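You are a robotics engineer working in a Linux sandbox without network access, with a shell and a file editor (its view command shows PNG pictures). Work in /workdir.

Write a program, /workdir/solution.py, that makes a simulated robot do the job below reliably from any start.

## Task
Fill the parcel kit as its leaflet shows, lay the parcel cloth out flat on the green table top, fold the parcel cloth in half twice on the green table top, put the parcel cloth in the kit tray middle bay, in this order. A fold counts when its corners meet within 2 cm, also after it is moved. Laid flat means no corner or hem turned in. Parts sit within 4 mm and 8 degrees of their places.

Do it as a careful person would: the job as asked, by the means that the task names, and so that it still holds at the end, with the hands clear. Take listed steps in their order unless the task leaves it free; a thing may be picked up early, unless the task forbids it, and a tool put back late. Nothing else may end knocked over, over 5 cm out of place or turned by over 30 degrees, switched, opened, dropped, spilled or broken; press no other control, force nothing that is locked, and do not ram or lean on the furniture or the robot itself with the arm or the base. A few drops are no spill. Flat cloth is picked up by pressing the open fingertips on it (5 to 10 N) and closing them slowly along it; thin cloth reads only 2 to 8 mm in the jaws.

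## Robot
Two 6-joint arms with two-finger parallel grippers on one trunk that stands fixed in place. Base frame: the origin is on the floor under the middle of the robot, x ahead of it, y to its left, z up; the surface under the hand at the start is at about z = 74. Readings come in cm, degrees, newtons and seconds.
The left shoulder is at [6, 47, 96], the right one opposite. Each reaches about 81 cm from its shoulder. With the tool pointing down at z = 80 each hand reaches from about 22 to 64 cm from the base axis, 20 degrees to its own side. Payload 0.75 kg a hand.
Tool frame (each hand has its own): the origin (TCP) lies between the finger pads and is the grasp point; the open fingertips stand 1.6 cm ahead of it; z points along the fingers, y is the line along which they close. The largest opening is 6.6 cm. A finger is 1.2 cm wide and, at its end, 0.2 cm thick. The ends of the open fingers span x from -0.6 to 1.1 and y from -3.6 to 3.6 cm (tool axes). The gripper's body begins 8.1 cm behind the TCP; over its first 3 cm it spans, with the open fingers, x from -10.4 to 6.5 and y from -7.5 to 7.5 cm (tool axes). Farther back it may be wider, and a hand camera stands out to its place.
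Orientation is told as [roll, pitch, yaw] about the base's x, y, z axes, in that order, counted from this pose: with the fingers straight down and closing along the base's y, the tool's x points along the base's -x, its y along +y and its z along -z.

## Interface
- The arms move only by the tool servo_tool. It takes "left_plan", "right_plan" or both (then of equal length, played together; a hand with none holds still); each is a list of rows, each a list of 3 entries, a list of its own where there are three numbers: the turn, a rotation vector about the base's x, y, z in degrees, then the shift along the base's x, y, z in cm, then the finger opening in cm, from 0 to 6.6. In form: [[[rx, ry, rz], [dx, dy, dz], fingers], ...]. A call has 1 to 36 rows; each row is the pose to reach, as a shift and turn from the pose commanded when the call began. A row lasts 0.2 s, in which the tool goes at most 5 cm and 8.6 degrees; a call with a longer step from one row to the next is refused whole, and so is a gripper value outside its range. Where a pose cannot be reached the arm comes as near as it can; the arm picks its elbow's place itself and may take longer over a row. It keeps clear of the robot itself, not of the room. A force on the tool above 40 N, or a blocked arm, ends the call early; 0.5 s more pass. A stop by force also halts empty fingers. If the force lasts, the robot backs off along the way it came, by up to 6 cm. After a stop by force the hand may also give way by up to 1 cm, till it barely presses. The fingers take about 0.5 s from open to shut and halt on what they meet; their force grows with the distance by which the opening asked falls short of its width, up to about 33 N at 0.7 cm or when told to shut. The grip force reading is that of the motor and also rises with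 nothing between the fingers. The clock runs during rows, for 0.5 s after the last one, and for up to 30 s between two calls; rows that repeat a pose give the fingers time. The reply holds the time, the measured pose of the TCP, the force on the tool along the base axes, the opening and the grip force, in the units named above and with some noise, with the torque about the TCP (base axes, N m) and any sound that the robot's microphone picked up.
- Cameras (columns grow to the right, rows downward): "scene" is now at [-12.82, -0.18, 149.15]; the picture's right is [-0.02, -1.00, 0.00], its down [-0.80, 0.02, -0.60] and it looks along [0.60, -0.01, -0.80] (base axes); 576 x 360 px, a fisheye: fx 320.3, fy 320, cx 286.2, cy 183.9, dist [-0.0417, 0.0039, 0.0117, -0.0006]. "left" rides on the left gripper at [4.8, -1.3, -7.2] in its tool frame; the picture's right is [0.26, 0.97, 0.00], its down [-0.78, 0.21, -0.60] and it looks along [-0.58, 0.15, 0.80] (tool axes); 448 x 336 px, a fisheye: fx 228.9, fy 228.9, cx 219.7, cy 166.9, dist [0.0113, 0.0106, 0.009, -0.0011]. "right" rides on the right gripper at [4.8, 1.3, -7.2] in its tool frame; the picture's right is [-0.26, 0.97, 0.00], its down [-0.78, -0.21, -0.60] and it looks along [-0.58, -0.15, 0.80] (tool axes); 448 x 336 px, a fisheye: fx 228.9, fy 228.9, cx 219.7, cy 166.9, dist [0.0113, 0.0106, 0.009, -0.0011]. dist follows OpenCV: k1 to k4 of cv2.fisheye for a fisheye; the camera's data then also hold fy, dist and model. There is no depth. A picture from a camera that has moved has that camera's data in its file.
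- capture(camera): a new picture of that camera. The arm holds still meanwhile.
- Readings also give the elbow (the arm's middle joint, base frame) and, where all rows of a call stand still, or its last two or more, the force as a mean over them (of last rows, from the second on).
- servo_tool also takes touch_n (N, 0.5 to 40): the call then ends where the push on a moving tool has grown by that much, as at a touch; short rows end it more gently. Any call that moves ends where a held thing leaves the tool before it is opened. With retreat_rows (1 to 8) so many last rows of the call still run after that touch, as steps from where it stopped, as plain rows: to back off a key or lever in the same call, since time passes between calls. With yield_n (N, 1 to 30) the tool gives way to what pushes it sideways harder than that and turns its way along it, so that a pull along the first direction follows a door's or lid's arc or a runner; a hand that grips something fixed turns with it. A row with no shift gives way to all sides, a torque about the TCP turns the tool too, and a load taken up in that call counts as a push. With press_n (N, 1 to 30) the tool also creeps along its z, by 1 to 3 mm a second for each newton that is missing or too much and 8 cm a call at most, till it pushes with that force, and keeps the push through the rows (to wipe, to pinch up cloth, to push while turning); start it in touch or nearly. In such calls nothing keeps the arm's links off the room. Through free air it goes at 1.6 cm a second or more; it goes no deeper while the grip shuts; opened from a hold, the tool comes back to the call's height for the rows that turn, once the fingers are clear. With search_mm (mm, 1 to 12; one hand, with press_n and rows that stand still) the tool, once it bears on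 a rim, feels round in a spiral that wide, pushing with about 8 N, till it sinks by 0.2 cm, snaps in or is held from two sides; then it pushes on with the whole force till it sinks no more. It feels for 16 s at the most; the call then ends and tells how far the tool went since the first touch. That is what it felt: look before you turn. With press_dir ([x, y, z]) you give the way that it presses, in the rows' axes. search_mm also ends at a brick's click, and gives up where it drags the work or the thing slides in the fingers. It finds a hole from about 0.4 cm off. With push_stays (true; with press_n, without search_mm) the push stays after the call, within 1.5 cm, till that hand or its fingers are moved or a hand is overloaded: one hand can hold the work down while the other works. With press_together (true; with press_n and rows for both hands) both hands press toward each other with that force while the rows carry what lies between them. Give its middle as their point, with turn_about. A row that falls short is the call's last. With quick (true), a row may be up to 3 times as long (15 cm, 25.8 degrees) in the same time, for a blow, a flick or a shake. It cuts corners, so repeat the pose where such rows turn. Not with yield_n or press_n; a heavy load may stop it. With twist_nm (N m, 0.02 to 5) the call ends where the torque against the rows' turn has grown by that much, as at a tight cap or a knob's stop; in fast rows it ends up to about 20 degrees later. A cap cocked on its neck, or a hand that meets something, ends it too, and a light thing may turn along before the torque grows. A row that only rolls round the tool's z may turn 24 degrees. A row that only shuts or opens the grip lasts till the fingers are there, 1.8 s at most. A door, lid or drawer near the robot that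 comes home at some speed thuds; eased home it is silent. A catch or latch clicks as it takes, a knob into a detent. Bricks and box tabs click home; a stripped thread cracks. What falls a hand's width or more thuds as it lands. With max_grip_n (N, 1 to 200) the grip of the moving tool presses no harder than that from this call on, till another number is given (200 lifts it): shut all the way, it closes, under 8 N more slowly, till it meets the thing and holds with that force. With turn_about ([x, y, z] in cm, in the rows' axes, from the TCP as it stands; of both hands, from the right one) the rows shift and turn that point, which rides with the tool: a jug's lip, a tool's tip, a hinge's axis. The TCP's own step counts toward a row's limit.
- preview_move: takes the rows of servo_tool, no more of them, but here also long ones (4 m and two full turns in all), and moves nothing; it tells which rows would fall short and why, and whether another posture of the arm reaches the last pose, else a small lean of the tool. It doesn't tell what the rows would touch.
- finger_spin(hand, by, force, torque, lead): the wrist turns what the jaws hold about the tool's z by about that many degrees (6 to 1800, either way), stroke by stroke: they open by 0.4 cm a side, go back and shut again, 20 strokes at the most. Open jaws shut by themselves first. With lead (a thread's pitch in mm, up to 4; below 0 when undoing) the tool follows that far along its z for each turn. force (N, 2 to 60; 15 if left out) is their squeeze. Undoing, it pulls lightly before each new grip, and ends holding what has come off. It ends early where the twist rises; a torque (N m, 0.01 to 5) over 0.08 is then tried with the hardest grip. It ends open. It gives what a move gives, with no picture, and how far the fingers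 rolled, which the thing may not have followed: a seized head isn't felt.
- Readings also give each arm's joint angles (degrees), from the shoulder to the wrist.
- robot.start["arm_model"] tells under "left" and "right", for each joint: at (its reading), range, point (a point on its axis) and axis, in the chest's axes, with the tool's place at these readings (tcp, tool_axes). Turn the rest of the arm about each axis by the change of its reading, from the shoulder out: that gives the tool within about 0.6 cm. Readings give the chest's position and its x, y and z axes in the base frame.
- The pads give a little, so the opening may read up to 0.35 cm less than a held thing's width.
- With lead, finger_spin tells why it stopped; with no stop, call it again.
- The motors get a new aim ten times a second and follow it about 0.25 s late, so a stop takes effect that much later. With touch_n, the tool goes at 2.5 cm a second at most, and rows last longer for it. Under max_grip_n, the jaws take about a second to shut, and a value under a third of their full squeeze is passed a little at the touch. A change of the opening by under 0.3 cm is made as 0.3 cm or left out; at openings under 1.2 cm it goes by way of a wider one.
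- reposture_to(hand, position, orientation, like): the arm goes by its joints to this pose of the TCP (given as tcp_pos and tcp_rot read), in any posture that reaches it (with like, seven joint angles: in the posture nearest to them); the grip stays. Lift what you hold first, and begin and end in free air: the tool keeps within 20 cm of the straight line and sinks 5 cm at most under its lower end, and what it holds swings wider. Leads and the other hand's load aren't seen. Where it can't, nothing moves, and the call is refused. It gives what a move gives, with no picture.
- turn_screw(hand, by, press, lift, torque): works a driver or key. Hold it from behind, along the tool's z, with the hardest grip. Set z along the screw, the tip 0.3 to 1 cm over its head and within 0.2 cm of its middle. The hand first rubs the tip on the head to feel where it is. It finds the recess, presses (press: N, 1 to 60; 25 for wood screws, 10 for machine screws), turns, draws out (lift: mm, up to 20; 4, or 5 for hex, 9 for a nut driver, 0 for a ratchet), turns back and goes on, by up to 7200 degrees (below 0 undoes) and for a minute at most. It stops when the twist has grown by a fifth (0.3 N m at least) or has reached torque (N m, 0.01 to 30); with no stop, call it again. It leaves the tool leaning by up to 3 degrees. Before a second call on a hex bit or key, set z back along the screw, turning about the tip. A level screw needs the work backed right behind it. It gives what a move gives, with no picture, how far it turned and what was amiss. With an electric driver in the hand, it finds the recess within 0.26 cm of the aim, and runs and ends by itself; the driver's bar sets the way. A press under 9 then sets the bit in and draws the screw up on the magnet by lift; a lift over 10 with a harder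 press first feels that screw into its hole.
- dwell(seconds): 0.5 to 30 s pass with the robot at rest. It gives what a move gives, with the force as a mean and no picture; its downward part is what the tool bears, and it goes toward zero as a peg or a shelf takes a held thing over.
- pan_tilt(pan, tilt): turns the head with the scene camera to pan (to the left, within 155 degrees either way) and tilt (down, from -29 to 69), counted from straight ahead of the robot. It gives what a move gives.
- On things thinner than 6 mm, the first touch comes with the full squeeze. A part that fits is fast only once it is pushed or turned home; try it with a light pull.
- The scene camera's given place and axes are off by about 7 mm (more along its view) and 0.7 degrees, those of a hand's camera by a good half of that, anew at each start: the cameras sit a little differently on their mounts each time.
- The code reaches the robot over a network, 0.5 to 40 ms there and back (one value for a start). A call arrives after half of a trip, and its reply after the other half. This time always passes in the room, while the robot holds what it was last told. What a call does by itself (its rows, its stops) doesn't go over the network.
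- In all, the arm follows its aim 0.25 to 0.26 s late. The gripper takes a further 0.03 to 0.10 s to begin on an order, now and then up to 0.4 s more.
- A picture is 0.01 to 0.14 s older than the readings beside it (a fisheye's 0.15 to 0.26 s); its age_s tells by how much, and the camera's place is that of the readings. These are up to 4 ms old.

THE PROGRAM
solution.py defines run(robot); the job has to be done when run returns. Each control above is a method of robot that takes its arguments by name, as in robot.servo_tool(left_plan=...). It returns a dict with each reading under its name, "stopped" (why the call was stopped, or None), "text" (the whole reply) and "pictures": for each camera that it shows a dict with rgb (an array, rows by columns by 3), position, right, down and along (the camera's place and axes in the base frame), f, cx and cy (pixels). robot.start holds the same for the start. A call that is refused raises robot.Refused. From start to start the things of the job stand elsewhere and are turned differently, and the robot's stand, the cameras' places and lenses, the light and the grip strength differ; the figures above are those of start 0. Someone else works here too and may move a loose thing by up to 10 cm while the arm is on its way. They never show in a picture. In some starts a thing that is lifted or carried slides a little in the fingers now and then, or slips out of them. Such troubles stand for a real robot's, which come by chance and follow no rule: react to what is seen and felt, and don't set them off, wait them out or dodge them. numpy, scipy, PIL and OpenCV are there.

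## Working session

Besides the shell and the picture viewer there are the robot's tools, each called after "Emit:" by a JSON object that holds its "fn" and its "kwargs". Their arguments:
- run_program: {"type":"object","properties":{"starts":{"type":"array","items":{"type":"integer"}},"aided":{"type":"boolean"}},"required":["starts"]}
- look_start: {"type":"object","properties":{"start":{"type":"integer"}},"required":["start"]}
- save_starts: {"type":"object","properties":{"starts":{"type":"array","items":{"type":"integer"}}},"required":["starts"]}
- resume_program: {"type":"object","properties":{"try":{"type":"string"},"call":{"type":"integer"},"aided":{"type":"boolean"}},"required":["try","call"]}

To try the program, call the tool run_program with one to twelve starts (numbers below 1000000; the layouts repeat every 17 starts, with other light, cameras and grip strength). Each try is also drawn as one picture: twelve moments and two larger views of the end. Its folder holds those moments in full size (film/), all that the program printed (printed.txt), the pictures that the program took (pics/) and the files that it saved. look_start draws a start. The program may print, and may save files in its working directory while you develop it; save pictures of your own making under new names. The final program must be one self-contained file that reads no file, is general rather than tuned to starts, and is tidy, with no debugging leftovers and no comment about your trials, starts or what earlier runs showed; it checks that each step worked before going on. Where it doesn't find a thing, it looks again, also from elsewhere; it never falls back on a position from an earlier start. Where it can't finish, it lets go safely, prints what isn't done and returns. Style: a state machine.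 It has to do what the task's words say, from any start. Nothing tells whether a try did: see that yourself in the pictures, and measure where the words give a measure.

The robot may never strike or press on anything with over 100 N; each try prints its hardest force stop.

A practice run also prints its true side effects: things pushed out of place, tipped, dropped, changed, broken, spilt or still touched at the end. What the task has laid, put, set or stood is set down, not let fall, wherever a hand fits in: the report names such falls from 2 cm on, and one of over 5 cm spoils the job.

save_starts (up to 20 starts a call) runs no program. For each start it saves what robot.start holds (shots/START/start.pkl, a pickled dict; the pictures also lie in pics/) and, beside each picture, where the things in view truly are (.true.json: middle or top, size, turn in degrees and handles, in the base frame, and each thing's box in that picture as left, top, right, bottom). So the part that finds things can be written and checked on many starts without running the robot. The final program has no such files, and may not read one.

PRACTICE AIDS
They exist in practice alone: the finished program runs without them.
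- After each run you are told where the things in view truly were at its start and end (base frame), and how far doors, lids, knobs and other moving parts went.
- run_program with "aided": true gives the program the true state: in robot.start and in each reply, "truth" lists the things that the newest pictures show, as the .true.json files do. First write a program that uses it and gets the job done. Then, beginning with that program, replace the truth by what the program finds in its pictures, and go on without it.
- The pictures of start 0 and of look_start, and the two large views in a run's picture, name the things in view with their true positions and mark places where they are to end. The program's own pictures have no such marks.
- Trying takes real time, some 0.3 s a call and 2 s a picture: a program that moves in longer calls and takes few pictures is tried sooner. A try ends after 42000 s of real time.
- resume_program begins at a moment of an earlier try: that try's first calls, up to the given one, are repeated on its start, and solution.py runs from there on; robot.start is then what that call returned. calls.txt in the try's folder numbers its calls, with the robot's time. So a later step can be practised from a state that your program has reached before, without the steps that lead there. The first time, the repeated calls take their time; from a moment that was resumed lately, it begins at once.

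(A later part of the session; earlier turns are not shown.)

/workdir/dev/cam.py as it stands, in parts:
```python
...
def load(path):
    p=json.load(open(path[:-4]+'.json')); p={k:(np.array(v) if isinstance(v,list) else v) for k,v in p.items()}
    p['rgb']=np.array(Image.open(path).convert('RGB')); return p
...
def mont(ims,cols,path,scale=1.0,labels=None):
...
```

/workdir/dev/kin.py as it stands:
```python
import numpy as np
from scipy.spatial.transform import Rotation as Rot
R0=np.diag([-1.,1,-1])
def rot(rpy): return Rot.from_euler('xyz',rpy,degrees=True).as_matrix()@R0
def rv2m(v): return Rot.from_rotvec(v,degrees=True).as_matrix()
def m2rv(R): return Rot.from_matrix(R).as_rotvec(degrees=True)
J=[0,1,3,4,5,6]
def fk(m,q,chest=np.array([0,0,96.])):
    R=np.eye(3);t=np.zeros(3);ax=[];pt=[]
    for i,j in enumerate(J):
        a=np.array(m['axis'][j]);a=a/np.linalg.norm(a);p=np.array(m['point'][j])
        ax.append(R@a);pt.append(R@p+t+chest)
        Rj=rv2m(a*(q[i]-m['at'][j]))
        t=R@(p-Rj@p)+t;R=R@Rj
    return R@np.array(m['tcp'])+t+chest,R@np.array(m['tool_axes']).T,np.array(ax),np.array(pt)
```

View /workdir/pics/a.png

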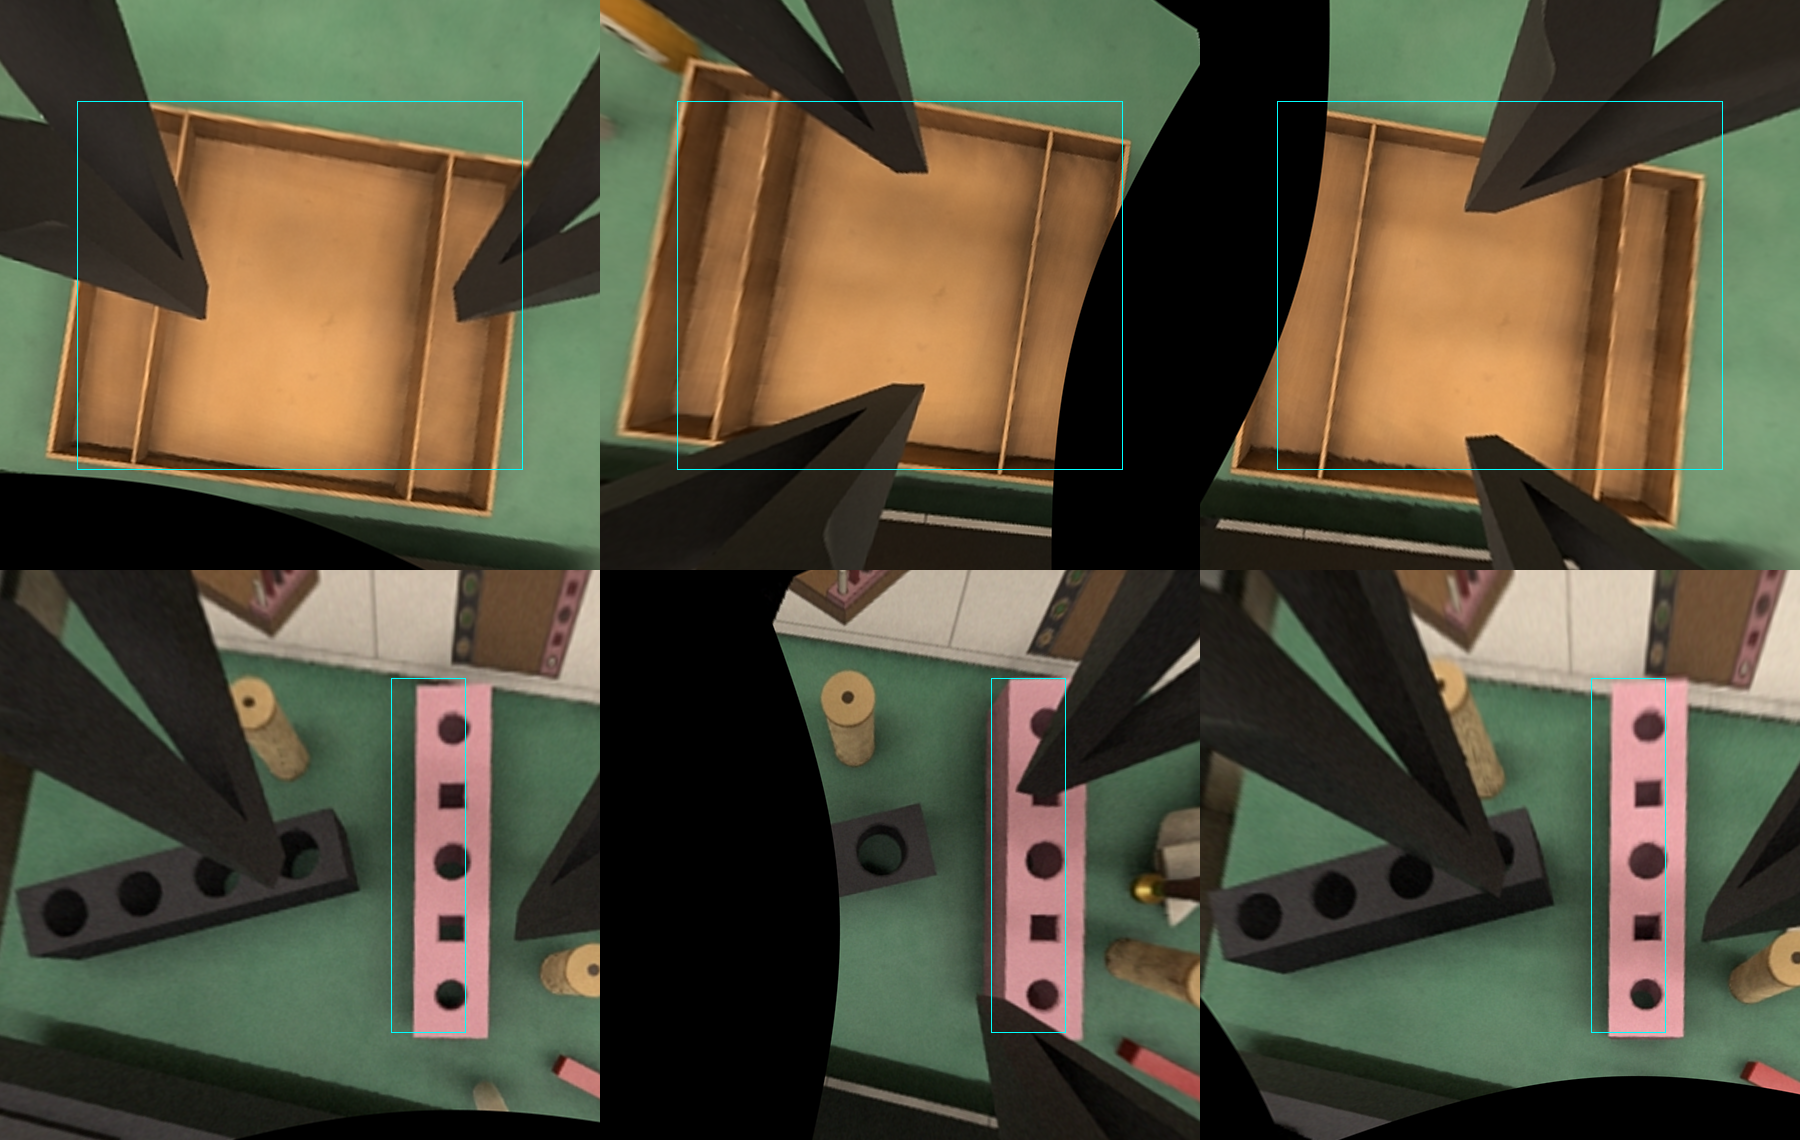

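```bash
cd /workdir; cat > dev/fit0.py <<'E'
import numpy as np, cv2
from kin import *
from cam import *
from scipy.optimize import least_squares
def camRt(p): return np.array([p['right'],p['down'],p['along']]).T, np.array(p['position'])
def ortho(R):
    u,s,v=np.linalg.svd(R); return u@v
def pix(p,C):
    x,y,z=C[...,0],C[...,1],C[...,2]
    r=np.hypot(x,y)+1e-12; th=np.arctan2(r,z); k=p['dist'];t2=th*th
    td=th*(1+t2*(k[0]+t2*(k[1]+t2*(k[2]+t2*k[3]))))
    return np.stack([p['cx']+p['f']*td*x/r,p['cy']+p['fy']*td*y/r],-1)
def seg(a,b,n,step=0.5):
    a,b=np.array(a,float),np.array(b,float);L=np.linalg.norm(b-a);k=max(2,int(L/step))
    s=(np.arange(k)+.5)/k
    return a+s[:,None]*(b-a),np.tile((b-a)/L,(k,1)),np.tile(n,(k,1)).astype(float)
def circ(c,r,k=20,sg=-1):
    a=np.arange(k)*2*np.pi/k;d=np.stack([np.cos(a),np.sin(a),0*a],1)
    return np.array(c)+r*d,np.stack([-d[:,1],d[:,0],0*a],1),sg*d
def rect(c,hx,hy,sg=1,step=.5,m=.15):
    x,y,z=c
    return [seg([x-hx+m,y+s*hy,z],[x+hx-m,y+s*hy,z],[0,s*sg,0],step) for s in (1,-1)]+[seg([x+s*hx,y-hy+m,z],[x+s*hx,y+hy-m,z],[s*sg,0,0],step) for s in (1,-1)]
def cat(L): return [np.vstack([l[i] for l in L]) for i in range(3)]
def pink(g=(12.4,2.6,4.65,9.3,1.12,.92,1.3)):
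    hx,hy,p1,p2,r2,s1,r0=g
    L=[(a[0],a[1],a[2]) for a in rect([0,0,0],12.4,2.6)]
    L=[(a[0]*[hx/12.4,hy/2.6,1],a[1],a[2]) for a in L]
    L+=[circ([0,0,0],r0)]
    for s in (1,-1): L+=[circ([s*p2,0,0],r2)]+rect([s*p1,0,0],s1,s1,-1,step=s1*2/5.5,m=0)
    return cat(L)
def black(g=(12.4,2.6,2.75,8.25,1.7,1.8)):
    hx,hy,p1,p2,r1,r2=g
    L=[(a[0]*[hx/12.4,hy/2.6,1],a[1],a[2]) for a in rect([0,0,0],12.4,2.6)]
    for s in (1,-1): L+=[circ([s*p1,0,0],r1,28),circ([s*p2,0,0],r2,28)]
    return cat(L)
def tray(g=(12.75,15.45,9.7)):
    hx,hy,d=g
    L=[(a[0]*[hx/12.75,hy/15.45,1],a[1],a[2]) for a in rect([0,0,0],12.75,15.45,m=.6)]
    for s in (1,-1): L+=[seg([-12,s*d,0],[12,s*d,0],[0,s,0])]
    return cat(L)
def measure(p,R,t,M,rng,mode,mask=None):
    P,T,N=M
    img=p['rgb'].astype(np.float32)
    C=P@R.T+t;u=pix(p,C);tt=pix(p,C+.02*T@R.T)-u;tt/=np.linalg.norm(tt,axis=1)[:,None]
    n=np.stack([tt[:,1],-tt[:,0]],1);dn=((pix(p,C+.02*N@R.T)-u)*n).sum(1)/.02;n*=np.sign(dn)[:,None]
    pad=5;s=np.arange(-rng-pad,rng+pad+.01,.5)
    prof=0
    for o in (-1,0,1):
        q=(u[:,None]+s[None,:,None]*n[:,None]+o*tt[:,None]).astype(np.float32)
        prof=prof+cv2.remap(img,q[...,0],q[...,1],cv2.INTER_LINEAR)/3
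    H,W=img.shape[:2]
    ok=(u[:,0]>4)&(u[:,0]<W-5)&(u[:,1]>4)&(u[:,1]<H-5)
    if mask is not None: ok&=mask[np.clip(u[:,1].astype(int),0,H-1),np.clip(u[:,0].astype(int),0,W-1)]==0
    k=2*pad;m=len(s)-2*k
    sh=lambda d: prof[:,k+d:k+d+m]
    if mode=='ridge':
        w=np.clip(np.round(np.abs(dn)*.3*2*.9),3,9).astype(int)
        I=prof[...,0]+prof[...,1]; ii=np.arange(m)[None]+k; r=np.arange(len(u))[:,None]
        c=(I[r,ii]+I[r,ii-1]+I[r,ii+1])/3;a=I[r,ii-w[:,None]];b=I[r,ii+w[:,None]]
        sc=(np.minimum(c-a,c-b)*.8+.2*(c-(a+b)/2))*((sh(0)[...,0]>sh(0)[...,1]*1.08)); thr=12
    else:
        ins=(sh(-2)+sh(-3)+sh(-4))/3;out=(sh(2)+sh(3)+sh(4))/3
        g=np.linalg.norm((sh(-1)+sh(-2))-(sh(1)+sh(2)),axis=2)/2
        if mode=='pink':
            sc=g*(ins[...,0]>out[...,0]+10)*(ins[...,0]>ins[...,1]*1.15)*(ins[...,0]>110)*(ins[...,2]>ins[...,1]*.9); thr=15
        else:
            sc=g*(ins[...,1]<ins[...,0]*1.15+3)*(ins.max(2)<110)*(ins.min(2)>25); thr=5
            sc=np.minimum(sc,10+sc*.2)
    sc=sc*np.exp(-.5*(s[k:k+m]/(rng*1.0))**2*(rng>3))
    j=np.clip(sc.argmax(1),1,m-2);r=np.arange(len(u))
    a,b,c=sc[r,j-1],sc[r,j],sc[r,j+1]
    off=s[k+j]+.5*np.clip(.5*(a-c)/np.minimum(a-2*b+c,-1e-6),-1,1)
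    ok&=b>thr
    return u+off[:,None]*n,n,ok
def fit(p,R,t,M,mode,mask=None,rngs=(14,10,6,4,2,2)):
    for rng in rngs:
        q,n,ok=measure(p,R,t,M,rng,mode,mask)
        if ok.sum()<10: return R,t,(q,n,ok),9
        P=M[0][ok]
        def f(x): return ((pix(p,P@(rv2m(x[:3])@R).T+t+x[3:])-q[ok])*n[ok]).sum(1)
        s=least_squares(lambda x:np.r_[f(x),x[:3]/5,x[3:]/3],np.zeros(6),loss='cauchy',f_scale=max(.4,rng/5))
        R=rv2m(s.x[:3])@R;t=t+s.x[3:]
    r=f(s.x*0)
    ok2=ok.copy();ok2[ok]=np.abs(r)<1
    return R,t,(q,n,ok2),np.median(np.abs(r))
def draw(p,R,t,M,ok=None,z=2):
    im=cv2.resize(p['rgb'],None,fx=z,fy=z,interpolation=cv2.INTER_CUBIC)
    u=(pix(p,M[0]@R.T+t)+.5)*z-.5
    for i,a in enumerate(u): cv2.circle(im,tuple(np.round(a).astype(int)),1,(0,255,255) if ok is None or ok[i] else (255,0,255),-1)
    return im
E
cat > dev/cal1.py <<'E'
import sys,pickle; sys.path.insert(0,'/workdir/dev')
from fit0 import *
out={};ims=[]
for s in (0,7,10):
    L=pickle.load(open(f'/workdir/runs/003_start{s}/log.pkl','rb'))
    T={t['name']:t for t in L[0]['st']['truth']}
    for h in ('right','left'):
        if h=='right': Ro=np.eye(3);to=np.array(T['kit tray']['centre'])+[0,0,1.5];M=tray();mode='ridge'
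        else: Ro=rv2m([0,0,T['pink foam block']['yaw']+90]);to=np.array(T['pink foam block']['centre'])+[0,0,2];M=pink();mode='pink'
        prev=(np.zeros(3),np.zeros(3))
        for i in range(1,25):
            p=L[i]['pics'][h];Rc,tc=camRt(p);Rc=ortho(Rc)
            best=None
            inits=[prev]+([(np.array([0,0,a]),np.array([dx,dy,0])) for a in (-7,0,7) for dx in (-1.5,0,1.5) for dy in (-1.5,0,1.5)] if i==1 or i>13 else [])
            for rv,d in inits:
                R,t,ms,med=fit(p,Rc.T@rv2m(rv)@Ro,Rc.T@(to+d-tc),M,mode)
                if best is None or ms[2].sum()>best[2][2].sum()+3: best=(R,t,ms,med)
            R,t,ms,med=best
            prev=(m2rv(Rc@R@Ro.T),Rc@t+tc-to)
            Rt=Ro@R.T;tt=to-Rt@t
            st=L[i]['st']
            out[s,h,i]=dict(R=R,t=t,ms=ms,Rt=Rt,tt=tt,Rc=Rc,tc=tc,st={k:v for k,v in st.items() if k not in('truth','pictures')},cmd=L[i]['cmd'][h],intr={k:p[k] for k in p if k!='rgb'},Ro=Ro,to=to,model=L[0]['st']['arm_model'][h])
            tp=np.array(st[h+'_tcp_pos']);E=Rt@Rc.T
            if i in (1,2,3,5,6,7,9,10,11,13) and s==0 or i>12:print(s,h,i,ms[2].sum(),round(med,2),'rot',np.round(m2rv(E),1),'tool',np.round(rot(st[h+'_tcp_rot']).T@m2rv(E),1),'tcp',np.round(E@(tp-tc)+tt-tp,2))
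            if i in (1,16): ims.append(draw(p,R,t,M,ms[2],1))
pickle.dump(out,open('/workdir/dev/cal1.pkl','wb'))
mont(ims,4,'/workdir/pics/a.png')
E
time python3 dev/cal1.py
```

```text
0 right 1 241 0.07 rot [-1.3 -2.3  8. ] tool [ 3.3 -2.2 -7.4] tcp [ 0.54 -0.14  0.25]
0 right 2 246 0.06 rot [-1.3 -2.3  8. ] tool [ 3.3 -2.2 -7.4] tcp [ 0.5  -0.21  0.23]
0 right 3 244 0.06 rot [-1.3 -2.2  8. ] tool [ 3.3 -2.2 -7.4] tcp [ 0.48 -0.2   0.21]
0 right 5 241 0.06 rot [-1.3 -2.2  8.1] tool [ 3.4 -2.2 -7.5] tcp [ 0.48 -0.21  0.22]
0 right 6 242 0.06 rot [-1.3 -2.2  7.9] tool [ 3.4 -2.2 -7.3] tcp [ 0.5  -0.22  0.19]
0 right 7 245 0.06 rot [-1.5 -2.2  8. ] tool [ 3.4 -2.1 -7.4] tcp [ 0.47 -0.18  0.23]
0 right 9 241 0.06 rot [-1.3 -2.2  8.1] tool [ 3.4 -2.2 -7.4] tcp [ 0.49 -0.2   0.19]
0 right 10 240 0.06 rot [-1.3 -2.3  8. ] tool [ 3.4 -2.2 -7.5] tcp [ 0.5  -0.21  0.21]
0 right 11 242 0.06 rot [-1.3 -2.3  8. ] tool [ 3.4 -2.2 -7.5] tcp [ 0.46 -0.23  0.23]
0 right 13 242 0.06 rot [-1.3 -2.3  8. ] tool [ 3.4 -2.2 -7.4] tcp [ 0.5  -0.18  0.22]
0 right 14 196 0.07 rot [-2.2 -2.3  9. ] tool [ 2.2 -2.1 -9. ] tcp [ 0.44 -0.02  0.47]
0 right 15 201 0.06 rot [-2.8 -1.8  8.9] tool [ 3.2  0.9 -8.9] tcp [ 0.27 -0.12  0.41]
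0 right 16 221 0.06 rot [-3.3 -1.4  8.5] tool [ 1.3  3.6 -8.4] tcp [ 0.14 -0.17  0.46]
0 right 17 266 0.07 rot [-2.5  0.   8.1] tool [ 3.3  2.8 -7.3] tcp [0.51 0.31 0.6 ]
0 right 18 244 0.04 rot [-1.  -0.2  7.3] tool [ 4.4  0.7 -5.9] tcp [0.76 0.19 0.34]
0 right 19 209 0.1 rot [-1.8 -3.3  8.6] tool [ 0.4 -3.5 -8.6] tcp [ 0.51 -0.25  0.26]
0 right 20 213 0.05 rot [-2.6 -3.8  8.5] tool [-2.5 -2.6 -9. ] tcp [ 0.43 -0.26  0.32]
0 right 21 253 0.05 rot [-4.  -4.3  6.6] tool [ 0.1 -3.9 -7.9] tcp [-0.08 -0.7  -0.41]
0 right 22 245 0.07 rot [ 0.3 -1.7  6. ] tool [ 3.2 -1.7 -5.1] tcp [ 0.53  0.16 -0.02]
0 right 23 222 0.11 rot [-0.7 -0.7  7.8] tool [ 2.1 -3.2 -6.9] tcp [0.59 0.39 0.37]
0 right 24 252 0.05 rot [-2.9 -2.7  7.5] tool [ 4.1 -0.1 -7.4] tcp [ 0.01 -0.57  0.01]
0 left 1 216 0.18 rot [3.4 0.9 0.5] tool [-3.2  0.9 -1.4] tcp [0.29 0.58 0.26]
0 left 2 215 0.21 rot [4.1 1.1 0.5] tool [-3.8  1.1 -1.6] tcp [0.26 0.37 0.28]
0 left 3 216 0.22 rot [3.2 1.  0.5] tool [-3.   1.  -1.3] tcp [0.25 0.68 0.2 ]
0 left 5 215 0.21 rot [4.  1.1 0.5] tool [-3.8  1.1 -1.5] tcp [0.3  0.39 0.24]
0 left 6 215 0.18 rot [3.1 0.9 0.5] tool [-2.8  0.9 -1.3] tcp [0.23 0.7  0.23]
0 left 7 216 0.2 rot [3.9 1.2 0.5] tool [-3.6  1.2 -1.5] tcp [0.31 0.46 0.27]
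0 left 9 216 0.2 rot [3.2 0.9 0.5] tool [-3.   0.9 -1.3] tcp [0.21 0.69 0.22]
0 left 10 216 0.21 rot [4.1 1.1 0.5] tool [-3.8  1.1 -1.5] tcp [0.32 0.41 0.28]
0 left 11 215 0.21 rot [2.4 0.8 0.5] tool [-2.2  0.8 -1.1] tcp [0.22 0.92 0.2 ]
0 left 13 215 0.23 rot [3.  1.  0.5] tool [-2.8  1.  -1.3] tcp [0.29 0.7  0.25]
0 left 14 206 0.21 rot [4.1 1.2 0.5] tool [-4.1  1.2 -0.6] tcp [0.31 0.35 0.24]
0 left 15 198 0.15 rot [3.5 2.2 0. ] tool [-1.   4.  -0.1] tcp [0.66 0.51 0.44]
0 left 16 161 0.19 rot [2.4 1.4 0.3] tool [ 1.3  2.4 -0.4] tcp [0.39 0.47 0.04]
0 left 17 176 0.22 rot [4.8 0.2 1. ] tool [ 0.6  4.8 -1. ] tcp [ 1.01 -0.14  0.47]
0 left 18 215 0.15 rot [ 1.6 -0.2  0.9] tool [-0.7  1.  -1.4] tcp [0.58 1.21 0.52]
0 left 19 193 0.13 rot [0.2 0.9 0.3] tool [-0.7  0.5 -0.4] tcp [-0.01  1.16  0.29]
0 left 20 157 0.15 rot [1.5 1.2 0. ] tool [-1.1 -1.5 -0.2] tcp [-0.04  0.56  0.03]
0 left 21 176 0.21 rot [ 4.4  3.2 -0.6] tool [-2.9 -4.4 -1.3] tcp [-0.13 -0.91 -0.08]
0 left 22 216 0.16 rot [2.3 0.9 0.6] tool [-1.6  0.9 -1.8] tcp [0.06 1.01 0.26]
0 left 23 216 0.14 rot [ 3.5  2.8 -0. ] tool [-3.5  2.4 -1.5] tcp [0.03 0.12 0.18]
0 left 24 215 0.15 rot [ 1.4 -0.6  1.2] tool [-1.2 -0.1 -1.6] tcp [0.52 1.24 0.78]
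7 right 13 239 0.08 rot [ 1.4  0.4 -0.1] tool [-1.3  0.4 -0.3] tcp [-0.03  0.88 -0.05]
7 right 14 205 0.09 rot [ 0.8  0.8 -0.3] tool [-0.8  0.8  0.3] tcp [-0.03  0.74  0.02]
7 right 15 202 0.06 rot [ 1.2  0.4 -0.4] tool [-1.1 -0.6  0.3] tcp [-0.39  0.79 -0.  ]
7 right 16 196 0.07 rot [ 1.4  0.2 -0.3] tool [-0.2 -1.4  0.3] tcp [-0.7  0.4 -0. ]
7 right 17 240 0.06 rot [ 0.9  1.1 -0.1] tool [-1.  -0.9 -0.3] tcp [-0.97  0.24 -0.27]
7 right 18 249 0.05 rot [1.2 1.2 0. ] tool [-1.4 -0.  -0.8] tcp [-0.51  0.7  -0.21]
7 right 19 212 0.08 rot [ 1.2  0.7 -0.2] tool [-0.4  1.3  0.2] tcp [ 0.44  0.48 -0.05]
7 right 20 220 0.05 rot [ 1.2  0.6 -0.3] tool [0.6 1.2 0.3] tcp [ 0.5  -0.08  0.01]
7 right 21 269 0.05 rot [ 1.9 -0.6 -0.3] tool [-0.7  1.9 -0.1] tcp [ 0.84 -0.06  0.13]
7 right 22 241 0.07 rot [ 1.8  0.5 -0.2] tool [-1.6  0.5 -0.9] tcp [ 0.04  0.83 -0.03]
7 right 23 242 0.09 rot [0.8 1.4 0. ] tool [-0.8  1.3 -0.6] tcp [-0.28  0.71 -0.36]
7 right 24 234 0.06 rot [ 1.8 -0.7 -0.1] tool [-1.8 -0.6 -0.4] tcp [0.31 0.82 0.38]
7 left 13 216 0.24 rot [-3.1  0.8  2.6] tool [ 3.7  0.9 -1.7] tcp [-0.23  0.25 -0.47]
7 left 14 205 0.19 rot [-3.   1.2  2.8] tool [ 3.   1.2 -2.8] tcp [-0.19  0.06 -0.48]
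7 left 15 211 0.14 rot [1.4 1.  2.7] tool [-0.3  1.7 -2.8] tcp [ 0.01 -0.9  -0.06]
7 left 16 158 0.11 rot [-0.7  0.5  2.7] tool [ 0.5 -0.8 -2.7] tcp [ 0.01 -0.5  -0.4 ]
7 left 17 182 0.21 rot [1.6 0.7 2.3] tool [ 1.6  1.6 -1.8] tcp [-0.22 -1.01 -0.79]
7 left 18 216 0.22 rot [-4.1  0.4  2.1] tool [ 3.8 -2.6 -0.1] tcp [-0.29  0.91 -0.5 ]
7 left 19 180 0.14 rot [-3.6  1.3  2.9] tool [ 2.   3.5 -2.6] tcp [-0.15  0.17 -0.16]
7 left 20 167 0.1 rot [-3.1  1.   2.7] tool [-0.6  3.1 -2.8] tcp [-0.27  0.02 -0.32]
7 left 21 187 0.19 rot [2.2 0.1 2.7] tool [ 1.4 -2.2 -2.3] tcp [-0.05 -1.84  0.01]
7 left 22 216 0.24 rot [-2.4  0.6  2.1] tool [ 3.2  0.6 -0.4] tcp [-0.38  0.34 -0.48]
7 left 23 215 0.13 rot [1.1 0.9 2.4] tool [-0.6  0.  -2.7] tcp [ 0.23 -1.17  0.13]
7 left 24 212 0.12 rot [-3.3  1.5  2.5] tool [ 3.7  2.  -1.3] tcp [-0.18  0.63 -0.14]
10 right 13 243 0.06 rot [2.5 0.7 0.7] tool [-2.2  0.8 -1.3] tcp [-0.34  0.44  0.54]
10 right 14 205 0.08 rot [1.7 1.1 0.5] tool [-1.7  1.1 -0.5] tcp [-0.44  0.32  0.43]
10 right 15 215 0.06 rot [2.  0.9 0.4] tool [-2.  -0.8 -0.4] tcp [-0.52  0.15  0.37]
10 right 16 210 0.06 rot [2.1 0.9 0.3] tool [-0.9 -2.1 -0.4] tcp [-0.42 -0.18  0.36]
10 right 17 244 0.05 rot [1.9 2.4 0.3] tool [-2.1 -1.9 -1.3] tcp [-0.75 -0.14  0.25]
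10 right 18 261 0.05 rot [2.7 2.2 0.9] tool [-2.6 -0.3 -2.5] tcp [-0.55  0.13  0.39]
10 right 19 221 0.08 rot [1.9 0.9 0.6] tool [-0.6  1.9 -0.8] tcp [-0.06  0.37  0.5 ]
10 right 20 224 0.06 rot [1.6 0.9 0.6] tool [ 1.   1.6 -0.5] tcp [0.17 0.14 0.49]
10 right 21 268 0.06 rot [ 2.1 -1.3  0.5] tool [-0.7  2.1 -1.1] tcp [ 0.57 -0.09  0.82]
10 right 22 249 0.07 rot [3.5 1.  0.7] tool [-2.4  1.1 -2.5] tcp [-0.01  0.32  0.61]
10 right 23 255 0.1 rot [1.9 2.3 0.7] tool [-1.8  1.8 -1.8] tcp [-0.7   0.34  0.29]
10 right 24 245 0.06 rot [ 2.4 -1.1  0.7] tool [-2.3 -0.6 -1.4] tcp [-0.12  0.17  0.74]
10 left 13 216 0.2 rot [-0.6  1.9 -2. ] tool [0.1 1.9 2.1] tcp [-0.2  -0.17  0.99]
10 left 14 209 0.2 rot [ 0.9  2.3 -1.7] tool [-0.9  2.3  1.7] tcp [-0.4  -0.11  0.87]
10 left 15 182 0.15 rot [-0.1  2.2 -2. ] tool [1.6 1.6 2. ] tcp [0.04 0.45 0.97]
10 left 16 189 0.23 rot [-1.4  1.3 -1.6] tool [ 1.3 -1.3  1.6] tcp [0.22 0.55 0.66]
10 left 17 199 0.17 rot [-1.6  2.4 -1.9] tool [ 1.4 -1.5  2.7] tcp [0.03 0.55 0.54]
10 left 18 188 0.12 rot [-3.9  2.6 -2.2] tool [ 2.9 -0.9  4.2] tcp [0.12 1.1  0.88]
10 left 19 214 0.14 rot [-4.8  1.  -1.9] tool [2.3 4.  2.3] tcp [-0.45  0.79  1.13]
10 left 20 143 0.15 rot [-2.1  1.2 -2. ] tool [-1.5  2.1  1.8] tcp [-0.21 -0.08  0.9 ]
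10 left 21 166 0.15 rot [-0.5  0.4 -1.9] tool [-1.4  0.5  1.3] tcp [ 0.49 -0.47  1.16]
10 left 22 216 0.16 rot [-3.4  1.1 -2.2] tool [1.5 1.1 3.8] tcp [-0.13  0.43  1.01]
10 left 23 216 0.15 rot [-1.1  0.8 -2.3] tool [0.7 1.6 2. ] tcp [0.15 0.04 1.19]
10 left 24 216 0.14 rot [-3.6  2.6 -2.1] tool [3.2 1.5 3.4] tcp [-0.69  0.91  1.18]
real	1m12.311s
user	1m12.185s
sys	0m0.100s
```

```bash
cd /workdir; cat > dev/cal2.py <<'E'
import sys,pickle; sys.path.insert(0,'/workdir/dev')
from fit0 import *
np.set_printoptions(suppress=True,linewidth=200,precision=2)
O=pickle.load(open('/workdir/dev/cal1.pkl','rb'))
def gt(m,q):
    p,R,ax,pt=fk(m,q)
    ms=[(1,(pt[1]+pt[2])/2,.8),(2,(pt[2]+pt[3])/2,.32),(3,pt[3],.41),(4,pt[5],.12),(5,p-R[:,2]*11-R[:,0]*.5,.75)]
    return np.array([sum(ax[i]@np.cross(c-pt[i],[0,0,-9.81*w]) for j,c,w in ms if j>=i)/100 for i in range(6)])
for s in (0,7,10):
  for h in ('right',):
    V=[O[s,h,i] for i in [1,2,7,10]+list(range(13,25))]
    m=V[0]['model']
    for v in V:
        v['q']=np.array(v['st'][h+'_joint angles'])[J]; v['tau']=gt(m,v['q'])
        v['p'],v['Rq'],v['ax'],v['pt']=fk(m,v['q'])
        v['tp']=np.array(v['st'][h+'_tcp_pos']);v['tR']=rot(v['st'][h+'_tcp_rot'])
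    if s==0:
        for v in V: print(v['q'],v['tau'],v['p']-v['tp'],m2rv(v['Rq']@v['tR'].T), v['tR'].T@(v['tc']-v['tp']))
    for mode in (0,1,2):
        def cam(x,v):
            dq=x[:6]+(x[12:18]*v['tau'] if mode>0 else 0)
            if mode>1: dq=dq+x[18:24]*np.tanh(v['tau']/.03)
            p,R,_,_=fk(m,v['q']+dq);E=R@v['Rq'].T
            Rc=E@v['tR']@rv2m(x[6:9])@v['tR'].T@v['Rc'];tc=E@(v['tc']+v['tR']@x[9:12]-v['p'])+p
            return Rc,tc
        def f(x):
            r=[]
            for v in V:
                Rc,tc=cam(x,v); r+=[m2rv(Rc@v['Rt'].T)/.1,(tc-v['tt'])/.05]
            return np.r_[np.concatenate(r),x[:6]/4,x[6:9]/.4,x[9:12]/.4,x[12:]/2]
        S=least_squares(f,np.zeros(24));r=S.fun[:len(V)*6].reshape(-1,6)*[.1,.1,.1,.05,.05,.05]
        print(s,h,mode,'rms',r.std(0),'\n  ',S.x.reshape(-1,6).round(2).tolist()[:2+mode])
E
time python3 dev/cal2.py
```

```text
[ 24.7  -0.9 113.3   6.8  81.3  23.3] [ 0.    4.33  3.25 -0.07 -0.15  0.  ] [ 0.01  0.01 -0.  ] [-0.03  0.03 -0.03] [ 4.98  1.37 -7.16]
[ 25.9  -1.  113.3   7.2  81.2  24. ] [ 0.    4.32  3.25 -0.08 -0.15  0.  ] [-0.02  0.05  0.02] [ 0.11 -0.09  0.06] [ 5.01  1.38 -7.13]
[ 24.3  -1.8 113.    6.8  81.5  22.7] [ 0.    4.28  3.29 -0.07 -0.14  0.  ] [0.04 0.   0.01] [-0.03  0.02  0.03] [ 4.97  1.37 -7.19]
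[ 25.   -2.6 115.1   7.   81.   23.2] [ 0.    4.15  3.25 -0.07 -0.15  0.  ] [-0.02  0.02 -0.01] [0.04 0.02 0.01] [ 4.99  1.38 -7.16]
[ 24.3  -1.  113.2   6.9  81.4  22.6] [ 0.    4.32  3.26 -0.07 -0.15  0.  ] [0.01 0.02 0.02] [-0.01 -0.03  0.1 ] [ 4.99  1.37 -7.17]
[ 31.6 -10.3 132.3   1.   57.7  31. ] [0.   3.25 3.15 0.01 0.04 0.  ] [0.01 0.04 0.02] [ 0.08 -0.06  0.03] [ 5.01  1.38 -7.21]
[ 21.5 -10.5 132.7   1.7  58.3 -24.2] [ 0.    3.22  3.14 -0.03  0.03  0.  ] [-0.01  0.01 -0.01] [-0.01  0.04 -0.05] [ 4.91  1.46 -7.21]
[ 15.4  -4.2 125.9   1.3  60.1 -75.2] [ 0.    3.85  3.11 -0.04 -0.02  0.  ] [ 0.04 -0.01  0.02] [-0.05 -0.17 -0.02] [ 4.74  1.47 -7.2 ]
[ 37.7   4.7 108.3 -17.8  84.6 -48. ] [ 0.    4.83  3.18  0.19 -0.22  0.  ] [ 0.    0.   -0.02] [-0.03  0.06 -0.09] [ 4.72  1.45 -7.27]
[ 31.7  17.6  87.8  -5.6 104.3 -13.9] [ 0.    6.08  3.19  0.06 -0.36  0.  ] [-0.02  0.04  0.03] [0.04 0.07 0.05] [ 4.83  1.5  -7.21]
[ 29.3  -3.1 121.3  10.3  64.8  69.5] [ 0.    4.07  3.22 -0.08 -0.03  0.  ] [ 0.03  0.03 -0.02] [0.03 0.01 0.02] [ 5.02  1.23 -7.15]
[ 29.5  -1.3 119.1   8.9  58.5 115. ] [ 0.    4.33  3.29 -0.06  0.03 -0.  ] [-0.05  0.03 -0.04] [0.02 0.07 0.03] [ 4.93  1.07 -7.2 ]
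[ -2.3 -11.  123.5  35.8  72.3  75.6] [ 0.    3.41  3.39 -0.37 -0.1   0.  ] [ 0.04 -0.01 -0.03] [-0.07  0.    0.01] [ 4.89  1.12 -7.15]
[ 16.9  22.   77.2  11.8 114.   19.7] [ 0.    6.52  3.23 -0.14 -0.39  0.  ] [-0.01  0.01 -0.02] [ 0.04  0.1  -0.01] [ 4.96  1.33 -7.11]
[45.4 11.3 95.4 -6.7 94.4 44.1] [ 0.    5.57  3.27  0.11 -0.26 -0.01] [ 0.    0.01 -0.01] [-0.04  0.04  0.01] [ 5.01  1.41 -7.21]
[ -2.  -11.1 121.9  20.7  80.3  -5.2] [ 0.    3.36  3.34 -0.26 -0.13  0.01] [-0.03  0.03 -0.04] [-0.06  0.08  0.13] [ 5.01  1.35 -7.16]
0 right 0 rms [0.15 0.24 0.13 0.07 0.04 0.03] 
   [[1.59, -0.04, 0.4, -3.98, -1.35, -5.12], [-0.44, 0.21, -0.18, -0.07, 0.14, -0.63]]
0 right 1 rms [0.17 0.18 0.13 0.07 0.04 0.05] 
   [[1.61, -0.3, 2.25, -3.94, -1.3, -5.11], [-0.42, 0.22, -0.16, -0.08, 0.13, -0.59], [-0.0, 0.05, -0.59, 0.43, -0.16, 1.82]]
0 right 2 rms [0.17 0.17 0.13 0.08 0.04 0.05] 
   [[1.61, -0.27, 1.41, -3.95, -1.23, -5.12], [-0.43, 0.23, -0.15, -0.08, 0.13, -0.57], [0.0, 0.06, -0.45, 0.53, -0.54, 0.01], [-0.0, -0.07, 0.35, -0.01, 0.12, 0.52]]
7 right 0 rms [0.21 0.11 0.08 0.06 0.05 0.03] 
   [[-0.49, -0.01, 0.26, 1.53, -0.07, -0.92], [0.17, 0.05, -0.07, -0.17, 0.63, -0.05]]
7 right 1 rms [0.1  0.11 0.08 0.07 0.06 0.03] 
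   [[-0.48, -0.04, 0.91, 1.49, -0.11, -0.9], [0.16, -0.03, -0.08, -0.18, 0.62, -0.08], [0.0, 0.01, -0.19, -1.17, -0.21, -0.55]]
7 right 2 rms [0.1  0.1  0.09 0.07 0.06 0.03] 
   [[-0.47, -0.02, 0.5, 1.51, -0.11, -0.89], [0.16, -0.03, -0.08, -0.18, 0.62, -0.08], [0.0, 0.01, -0.09, -1.52, -0.49, -0.01], [0.0, -0.01, 0.12, 0.07, 0.07, -0.16]]
10 right 0 rms [0.11 0.16 0.09 0.09 0.05 0.02] 
   [[-1.13, 0.08, 0.19, 2.24, 0.36, -2.62], [0.06, -0.2, -0.13, 0.29, 0.26, -0.45]]
10 right 1 rms [0.1  0.16 0.09 0.09 0.05 0.02] 
   [[-1.13, 0.07, 0.7, 2.25, 0.36, -2.61], [0.07, -0.18, -0.13, 0.29, 0.25, -0.45], [0.0, 0.0, -0.16, 0.31, -0.03, 0.01]]
10 right 2 rms [0.1  0.16 0.09 0.09 0.05 0.02] 
   [[-1.13, 0.05, 0.47, 2.25, 0.36, -2.62], [0.07, -0.18, -0.13, 0.29, 0.25, -0.45], [-0.0, 0.0, -0.13, 0.35, -0.17, 0.0], [0.0, 0.01, 0.12, -0.01, 0.04, 0.0]]
real	0m4.364s
user	0m4.398s
sys	0m0.047s
```

```bash
cd /workdir; cat >> dev/kin.py <<'E'
def ikn(m,p,R,q0):
    q=np.array(q0,float)
    for _ in range(30):
        P,Q,ax,pt=fk(m,q)
        Jm=np.vstack([np.cross(ax,P-pt).T*np.pi/180,ax.T])
        e=np.r_[p-P,m2rv(R@Q.T)]
        q=q+np.linalg.solve(Jm,e)
        if abs(e).max()<1e-4: break
    return q
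E
cat > dev/cal3.py <<'E'
import sys,pickle; sys.path.insert(0,'/workdir/dev')
from fit0 import *
np.set_printoptions(suppress=True,linewidth=200,precision=2)
O=pickle.load(open('/workdir/dev/cal1.pkl','rb'))
for s,h in ((0,'right'),(7,'left')):
    m=O[s,h,1]['model'];prev=None
    for i in range(1,25):
        v=O[s,h,i];q=np.array(v['st'][h+'_joint angles'])[J];qc=ikn(m,*v['cmd'],q)
        if prev is not None: print(s,i,'dq',(qc-prev).round(1),'err',(q-qc).round(1),'F',v['st'][h+'_contact_force'])
        prev=qc
for s in (0,7,10):
    h='right'
    V=[O[s,h,i] for i in [1,2,7,10]+list(range(13,25))]
    m=V[0]['model']
    for v in V:
        v['tp']=np.array(v['st'][h+'_tcp_pos']);v['tR']=rot(v['st'][h+'_tcp_rot'])
        v['q']=np.array(v['st'][h+'_joint angles'])[J];v['q']=(v['q']+ikn(m,v['tp'],v['tR'],v['q']))/2
        v['p'],v['Rq'],v['ax'],v['pt']=fk(m,v['q'])
    Rm=ortho(sum(v['tR'].T@v['Rc'] for v in V));tm=np.array([4.8,1.3,-7.2])
    print('mount',Rm.T.round(3).tolist(),np.mean([v['tR'].T@(v['tc']-v['tp']) for v in V],0), 'rotvar',np.std([m2rv(v['tR'].T@v['Rc']@Rm.T) for v in V],0))
    def cam(x,v):
        p,R,_,_=fk(m,v['q']+x[:6]);p=p+v['tp']-v['p']
        return R@rv2m(x[6:9])@Rm,p+R@(tm+x[9:12])
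    for mode in (0,1):
        def f(x):
            r=[]
            for v in V:
                Rc,tc=cam(x,v);q,n,ok=v['ms'];I=dict(v['intr'])
                if mode: I['f']*=1+x[15]/100;I['fy']*=1+x[15]/100;I['cx']+=x[16];I['cy']+=x[17]
                P=tray(np.array([12.75,15.45,9.7])+x[12:15])[0][ok]+v['to']
                r.append(((pix(I,(P-tc)@Rc)-q[ok])*n[ok]).sum(1)/2)
            return np.r_[np.concatenate(r),x[:6]/4,x[6:9]/.4,x[9:12]/.4,x[12:]/2]
        S=least_squares(f,np.zeros(18))
        print(s,mode,'rms px',S.fun[:-18].std()*2,S.x.reshape(-1,3).round(2).tolist())
E
time python3 dev/cal3.py
```

```text
0 2 dq [ 1.5  0.8 -0.9  0.4 -0.   1.4] err [-0.5 -1.2  0.6  0.5  0.5 -0.5] F [-3.9, -4.2, -2.3]
0 3 dq [-1.5 -0.8  0.9 -0.4  0.  -1.4] err [-0.1 -0.4 -0.3  0.6  0.5  0.3] F [6.7, 2.7, -0.3]
0 4 dq [-1.6 -0.7  0.9 -0.4  0.  -1.5] err [-0.2 -0.5 -0.3  0.7  0.5  0.1] F [6.0, 4.1, -0.3]
0 5 dq [ 1.6  0.7 -0.9  0.4 -0.   1.5] err [-0.6 -1.2  0.7  0.4  0.5 -0.4] F [-4.3, -1.3, -1.9]
0 6 dq [ 0.  -0.7 -1.2 -0.   1.9  0.2] err [-0.6 -0.5  0.5  0.5  0.5 -0.6] F [-0.1, -0.7, -4.0]
0 7 dq [-0.   0.7  1.2  0.  -1.9 -0.2] err [-0.6 -1.2 -0.6  0.4  0.8 -0.3] F [1.0, 0.1, 3.2]
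0 8 dq [-0.   0.8  1.1  0.  -1.9 -0.2] err [-0.6 -1.4 -0.4  0.5  0.8 -0.1] F [0.0, -0.6, 2.1]
0 9 dq [ 0.  -0.8 -1.1 -0.   1.9  0.2] err [-0.6 -0.6  0.5  0.5  0.5 -0.3] F [-2.2, -2.1, -3.5]
0 10 dq [ 0.7 -1.6  1.9  0.2 -0.4  0.7] err [-0.6 -0.4 -0.4  0.5  0.7 -0.5] F [6.6, 2.1, 0.1]
0 11 dq [-0.7  1.6 -1.9 -0.2  0.4 -0.7] err [-0.1 -1.4  0.6  0.6  0.5  0.2] F [-5.8, -1.0, -1.2]
0 12 dq [-0.7  1.6 -2.  -0.2  0.4 -0.6] err [-0.2 -1.3  0.5  0.7  0.5  0.2] F [-6.7, -2.4, -2.0]
0 13 dq [ 0.7 -1.6  2.   0.2 -0.4  0.6] err [-0.6 -0.4 -0.4  0.5  0.7 -0.4] F [6.6, 2.4, 0.2]
0 14 dq [  7.6  -8.6  19.1  -6.3 -24.2   9.3] err [-0.8 -1.1 -0.5  1.   1.2 -1.4] F [4.7, 3.4, -1.2]
0 15 dq [-10.1  -0.7   0.7  -0.1  -0.  -55.1] err [-0.8 -0.6 -0.8  1.7  1.9 -1.5] F [4.8, 1.5, 0.5]
0 16 dq [ -6.4   6.1  -6.7  -0.    0.5 -51.3] err [-0.6 -0.4 -0.9  1.4  3.1 -1.1] F [-5.9, -0.3, -1.1]
0 17 dq [ 22.8   8.7 -17.6 -19.4  25.6  28.1] err [-1.  -0.2 -0.9  1.7  2.  -2.1] F [-4.8, -5.1, -2.1]
0 18 dq [ -6.8  13.2 -21.2  12.8  20.6  33. ] err [-0.2 -0.6 -0.2  1.1  1.2 -1. ] F [-7.1, -4.1, -2.1]
0 19 dq [ -2.7 -20.7  33.6  17.4 -39.   82.2] err [ 0.1 -0.6 -0.3 -0.5  0.7  0.3] F [6.7, 2.1, 0.2]
0 20 dq [-0.2  2.  -2.4 -0.3 -7.2 44.3] err [ 0.5 -0.8 -0.1 -1.6  1.6  1.4] F [-4.6, -5.2, -1.2]
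0 21 dq [-32.   -9.5   4.9  26.5  15.3 -40.3] err [ 0.7 -1.  -0.6 -1.2  0.1  2.3] F [7.0, 0.6, 0.7]
0 22 dq [ 20.5  32.7 -47.  -26.2  41.6 -54.5] err [-0.6 -0.6  0.2  0.9  0.3  0.9] F [-8.8, -1.8, -2.9]
0 23 dq [ 28.1 -11.4  18.7 -17.9 -19.6  25.7] err [-0.2  0.1 -0.4  0.3  0.2 -0.5] F [5.4, 5.6, 1.1]
0 24 dq [-47.3 -21.7  26.4  27.1 -14.6 -50.2] err [-0.3 -0.6 -0.3  0.7  0.7  0.4] F [5.8, 1.3, 0.3]
7 2 dq [-1.3 -1.1  1.4 -0.3 -0.1 -1.2] err [ 0.  -0.3 -0.2  0.5  0.2  0.3] F [4.1, -5.3, -0.6]
7 3 dq [ 1.3  1.1 -1.4  0.3  0.1  1.2] err [-0.5 -1.3  0.9  0.3  0.1 -0.2] F [-3.2, 4.8, -1.0]
7 4 dq [ 1.3  1.1 -1.4  0.3  0.1  1.2] err [-0.5 -1.1  0.7  0.3  0.1 -0.2] F [-3.3, 5.1, -1.4]
7 5 dq [-1.3 -1.1  1.4 -0.3 -0.1 -1.2] err [-0.1  0.  -0.3  0.4  0.5  0.3] F [4.7, -4.6, -1.1]
7 6 dq [ 0.  -0.7 -1.2 -0.1  1.8  0.3] err [-0.1 -0.1  0.4  0.4  0.5 -0. ] F [-0.5, 0.4, -3.7]
7 7 dq [-0.   0.7  1.2  0.1 -1.8 -0.3] err [-0.1 -0.8 -0.3  0.3  0.8  0.3] F [1.9, -2.2, 1.2]
7 8 dq [-0.   0.7  1.1  0.1 -1.8 -0.3] err [-0.1 -1.4 -0.3  0.2  0.8  0.4] F [0.5, -0.8, 2.1]
7 9 dq [ 0.  -0.7 -1.1 -0.1  1.8  0.3] err [-0.1 -0.7  0.6  0.3  0.4  0.1] F [-0.9, 0.9, -1.9]
7 10 dq [ 1.  -1.4  1.7  0.2 -0.5  0.9] err [-0.4 -0.1 -0.4  0.2  0.6 -0.1] F [5.2, -4.3, -1.2]
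7 11 dq [-1.   1.4 -1.7 -0.2  0.5 -0.9] err [-0.1 -1.3  0.5  0.4  0.6  0.3] F [-4.7, 3.0, -0.6]
7 12 dq [-1.   1.4 -1.8 -0.2  0.5 -0.9] err [ 0.1 -1.1  0.4  0.4  0.4  0.4] F [-4.6, 4.1, -1.7]
7 13 dq [ 1.  -1.4  1.8  0.2 -0.5  0.9] err [-0.6 -0.1 -0.4  0.2  0.8 -0.2] F [5.9, -3.2, -0.1]
7 14 dq [ 10.1  -6.4  17.   -9.4 -22.6  12.8] err [-0.2 -0.6 -0.3  0.2  0.7 -0.2] F [5.9, -3.5, 0.0]
7 15 dq [ -8.6  -3.    3.4  -0.   -0.4 -53.6] err [-0.5 -0.3 -0.9  1.2  1.6 -0.9] F [3.3, -4.6, -0.5]
7 16 dq [ -7.9   4.2  -4.8  -0.    0.6 -52.8] err [-0.1 -0.2 -0.8  1.2  2.5 -0.5] F [-5.2, 2.7, -0.6]
7 17 dq [ 18.   13.7 -24.6 -15.7  30.8  21.3] err [-0.9 -0.2 -0.5  1.5  1.4 -1.3] F [-4.5, 5.4, -1.2]
7 18 dq [ -8.2  11.9 -20.3  14.2  18.6  33.5] err [-0.3 -0.3 -0.1  0.9  0.7 -0.4] F [-5.3, 6.4, -1.4]
7 19 dq [  1.5 -21.2  35.8  12.8 -43.9  86.3] err [-0.  -0.1 -0.6 -0.8  0.9  0.7] F [6.1, -4.5, -0.5]
7 20 dq [-0.7  1.9 -2.4 -2.4 -6.7 45. ] err [ 0.7 -0.4 -0.5 -1.9  1.8  1.7] F [-4.1, 3.6, -0.7]
7 21 dq [-28.6 -17.4  13.8  30.    6.6 -41.5] err [ 1.4 -0.3 -1.4 -2.3  0.3  3.5] F [5.0, -2.6, -0.3]
7 22 dq [ 13.4  37.4 -52.3 -22.1  49.4 -57.2] err [-0.4 -0.4 -0.1  0.6  0.2  1.1] F [-7.2, 4.5, -1.3]
7 23 dq [-12.2 -37.5  50.    6.2 -38.1 -19.9] err [-0.3 -0.4 -0.7  0.2  1.1  0.3] F [4.4, -2.5, 1.7]
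7 24 dq [ 39.8  33.2 -41.6 -26.4  25.   43.9] err [ 0.2 -1.   0.7  0.1 -0.1 -0. ] F [-3.4, 6.1, -1.8]
mount [[-0.254, 0.967, 0.0], [-0.776, -0.204, -0.596], [-0.577, -0.152, 0.803]] [ 4.94  1.35 -7.18] rotvar [0.04 0.04 0.03]
0 0 rms px 0.5442057465719947 [[1.44, -0.31, 1.03], [-3.67, -1.86, -5.42], [-0.28, 0.52, -0.07], [-0.17, 0.19, -0.82], [-0.02, -0.01, -0.01], [0.0, 0.0, 0.0]]
0 1 rms px 0.5270267791668383 [[1.46, -0.21, 1.05], [-3.71, -1.96, -5.38], [-0.18, 0.12, -0.07], [-0.31, 0.15, -0.79], [0.08, 0.11, 0.06], [-1.21, 0.02, 1.98]]
mount [[-0.256, 0.967, 0.0], [-0.776, -0.206, -0.596], [-0.576, -0.153, 0.803]] [ 4.75  1.22 -7.24] rotvar [0.03 0.04 0.03]
7 0 rms px 0.38791125327222203 [[-1.03, -0.02, -0.25], [1.69, 0.54, -1.41], [0.25, -0.01, -0.07], [-0.14, 0.61, 0.02], [0.07, 0.1, 0.07], [0.0, 0.0, 0.0]]
7 1 rms px 0.3776501353305654 [[-1.01, 0.0, -0.21], [1.68, 0.49, -1.27], [0.38, 0.27, -0.06], [-0.15, 0.54, 0.13], [0.13, 0.18, 0.11], [-0.81, -1.27, -1.35]]
mount [[-0.255, 0.967, -0.0], [-0.776, -0.205, -0.597], [-0.577, -0.152, 0.802]] [ 4.7   1.35 -7.25] rotvar [0.04 0.04 0.03]
10 0 rms px 0.3375862978690593 [[-0.93, 0.21, -0.15], [2.17, 0.38, -2.48], [0.05, 0.05, -0.04], [0.17, 0.26, -0.4], [-0.02, -0.03, -0.01], [0.0, 0.0, 0.0]]
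10 1 rms px 0.32479097557069064 [[-0.93, 0.3, -0.15], [2.18, 0.32, -2.65], [-0.14, -0.16, -0.05], [0.09, 0.29, -0.38], [0.04, 0.06, 0.03], [-0.79, 1.43, 0.66]]
real	0m4.347s
user	0m7.552s
sys	0m0.126s
```

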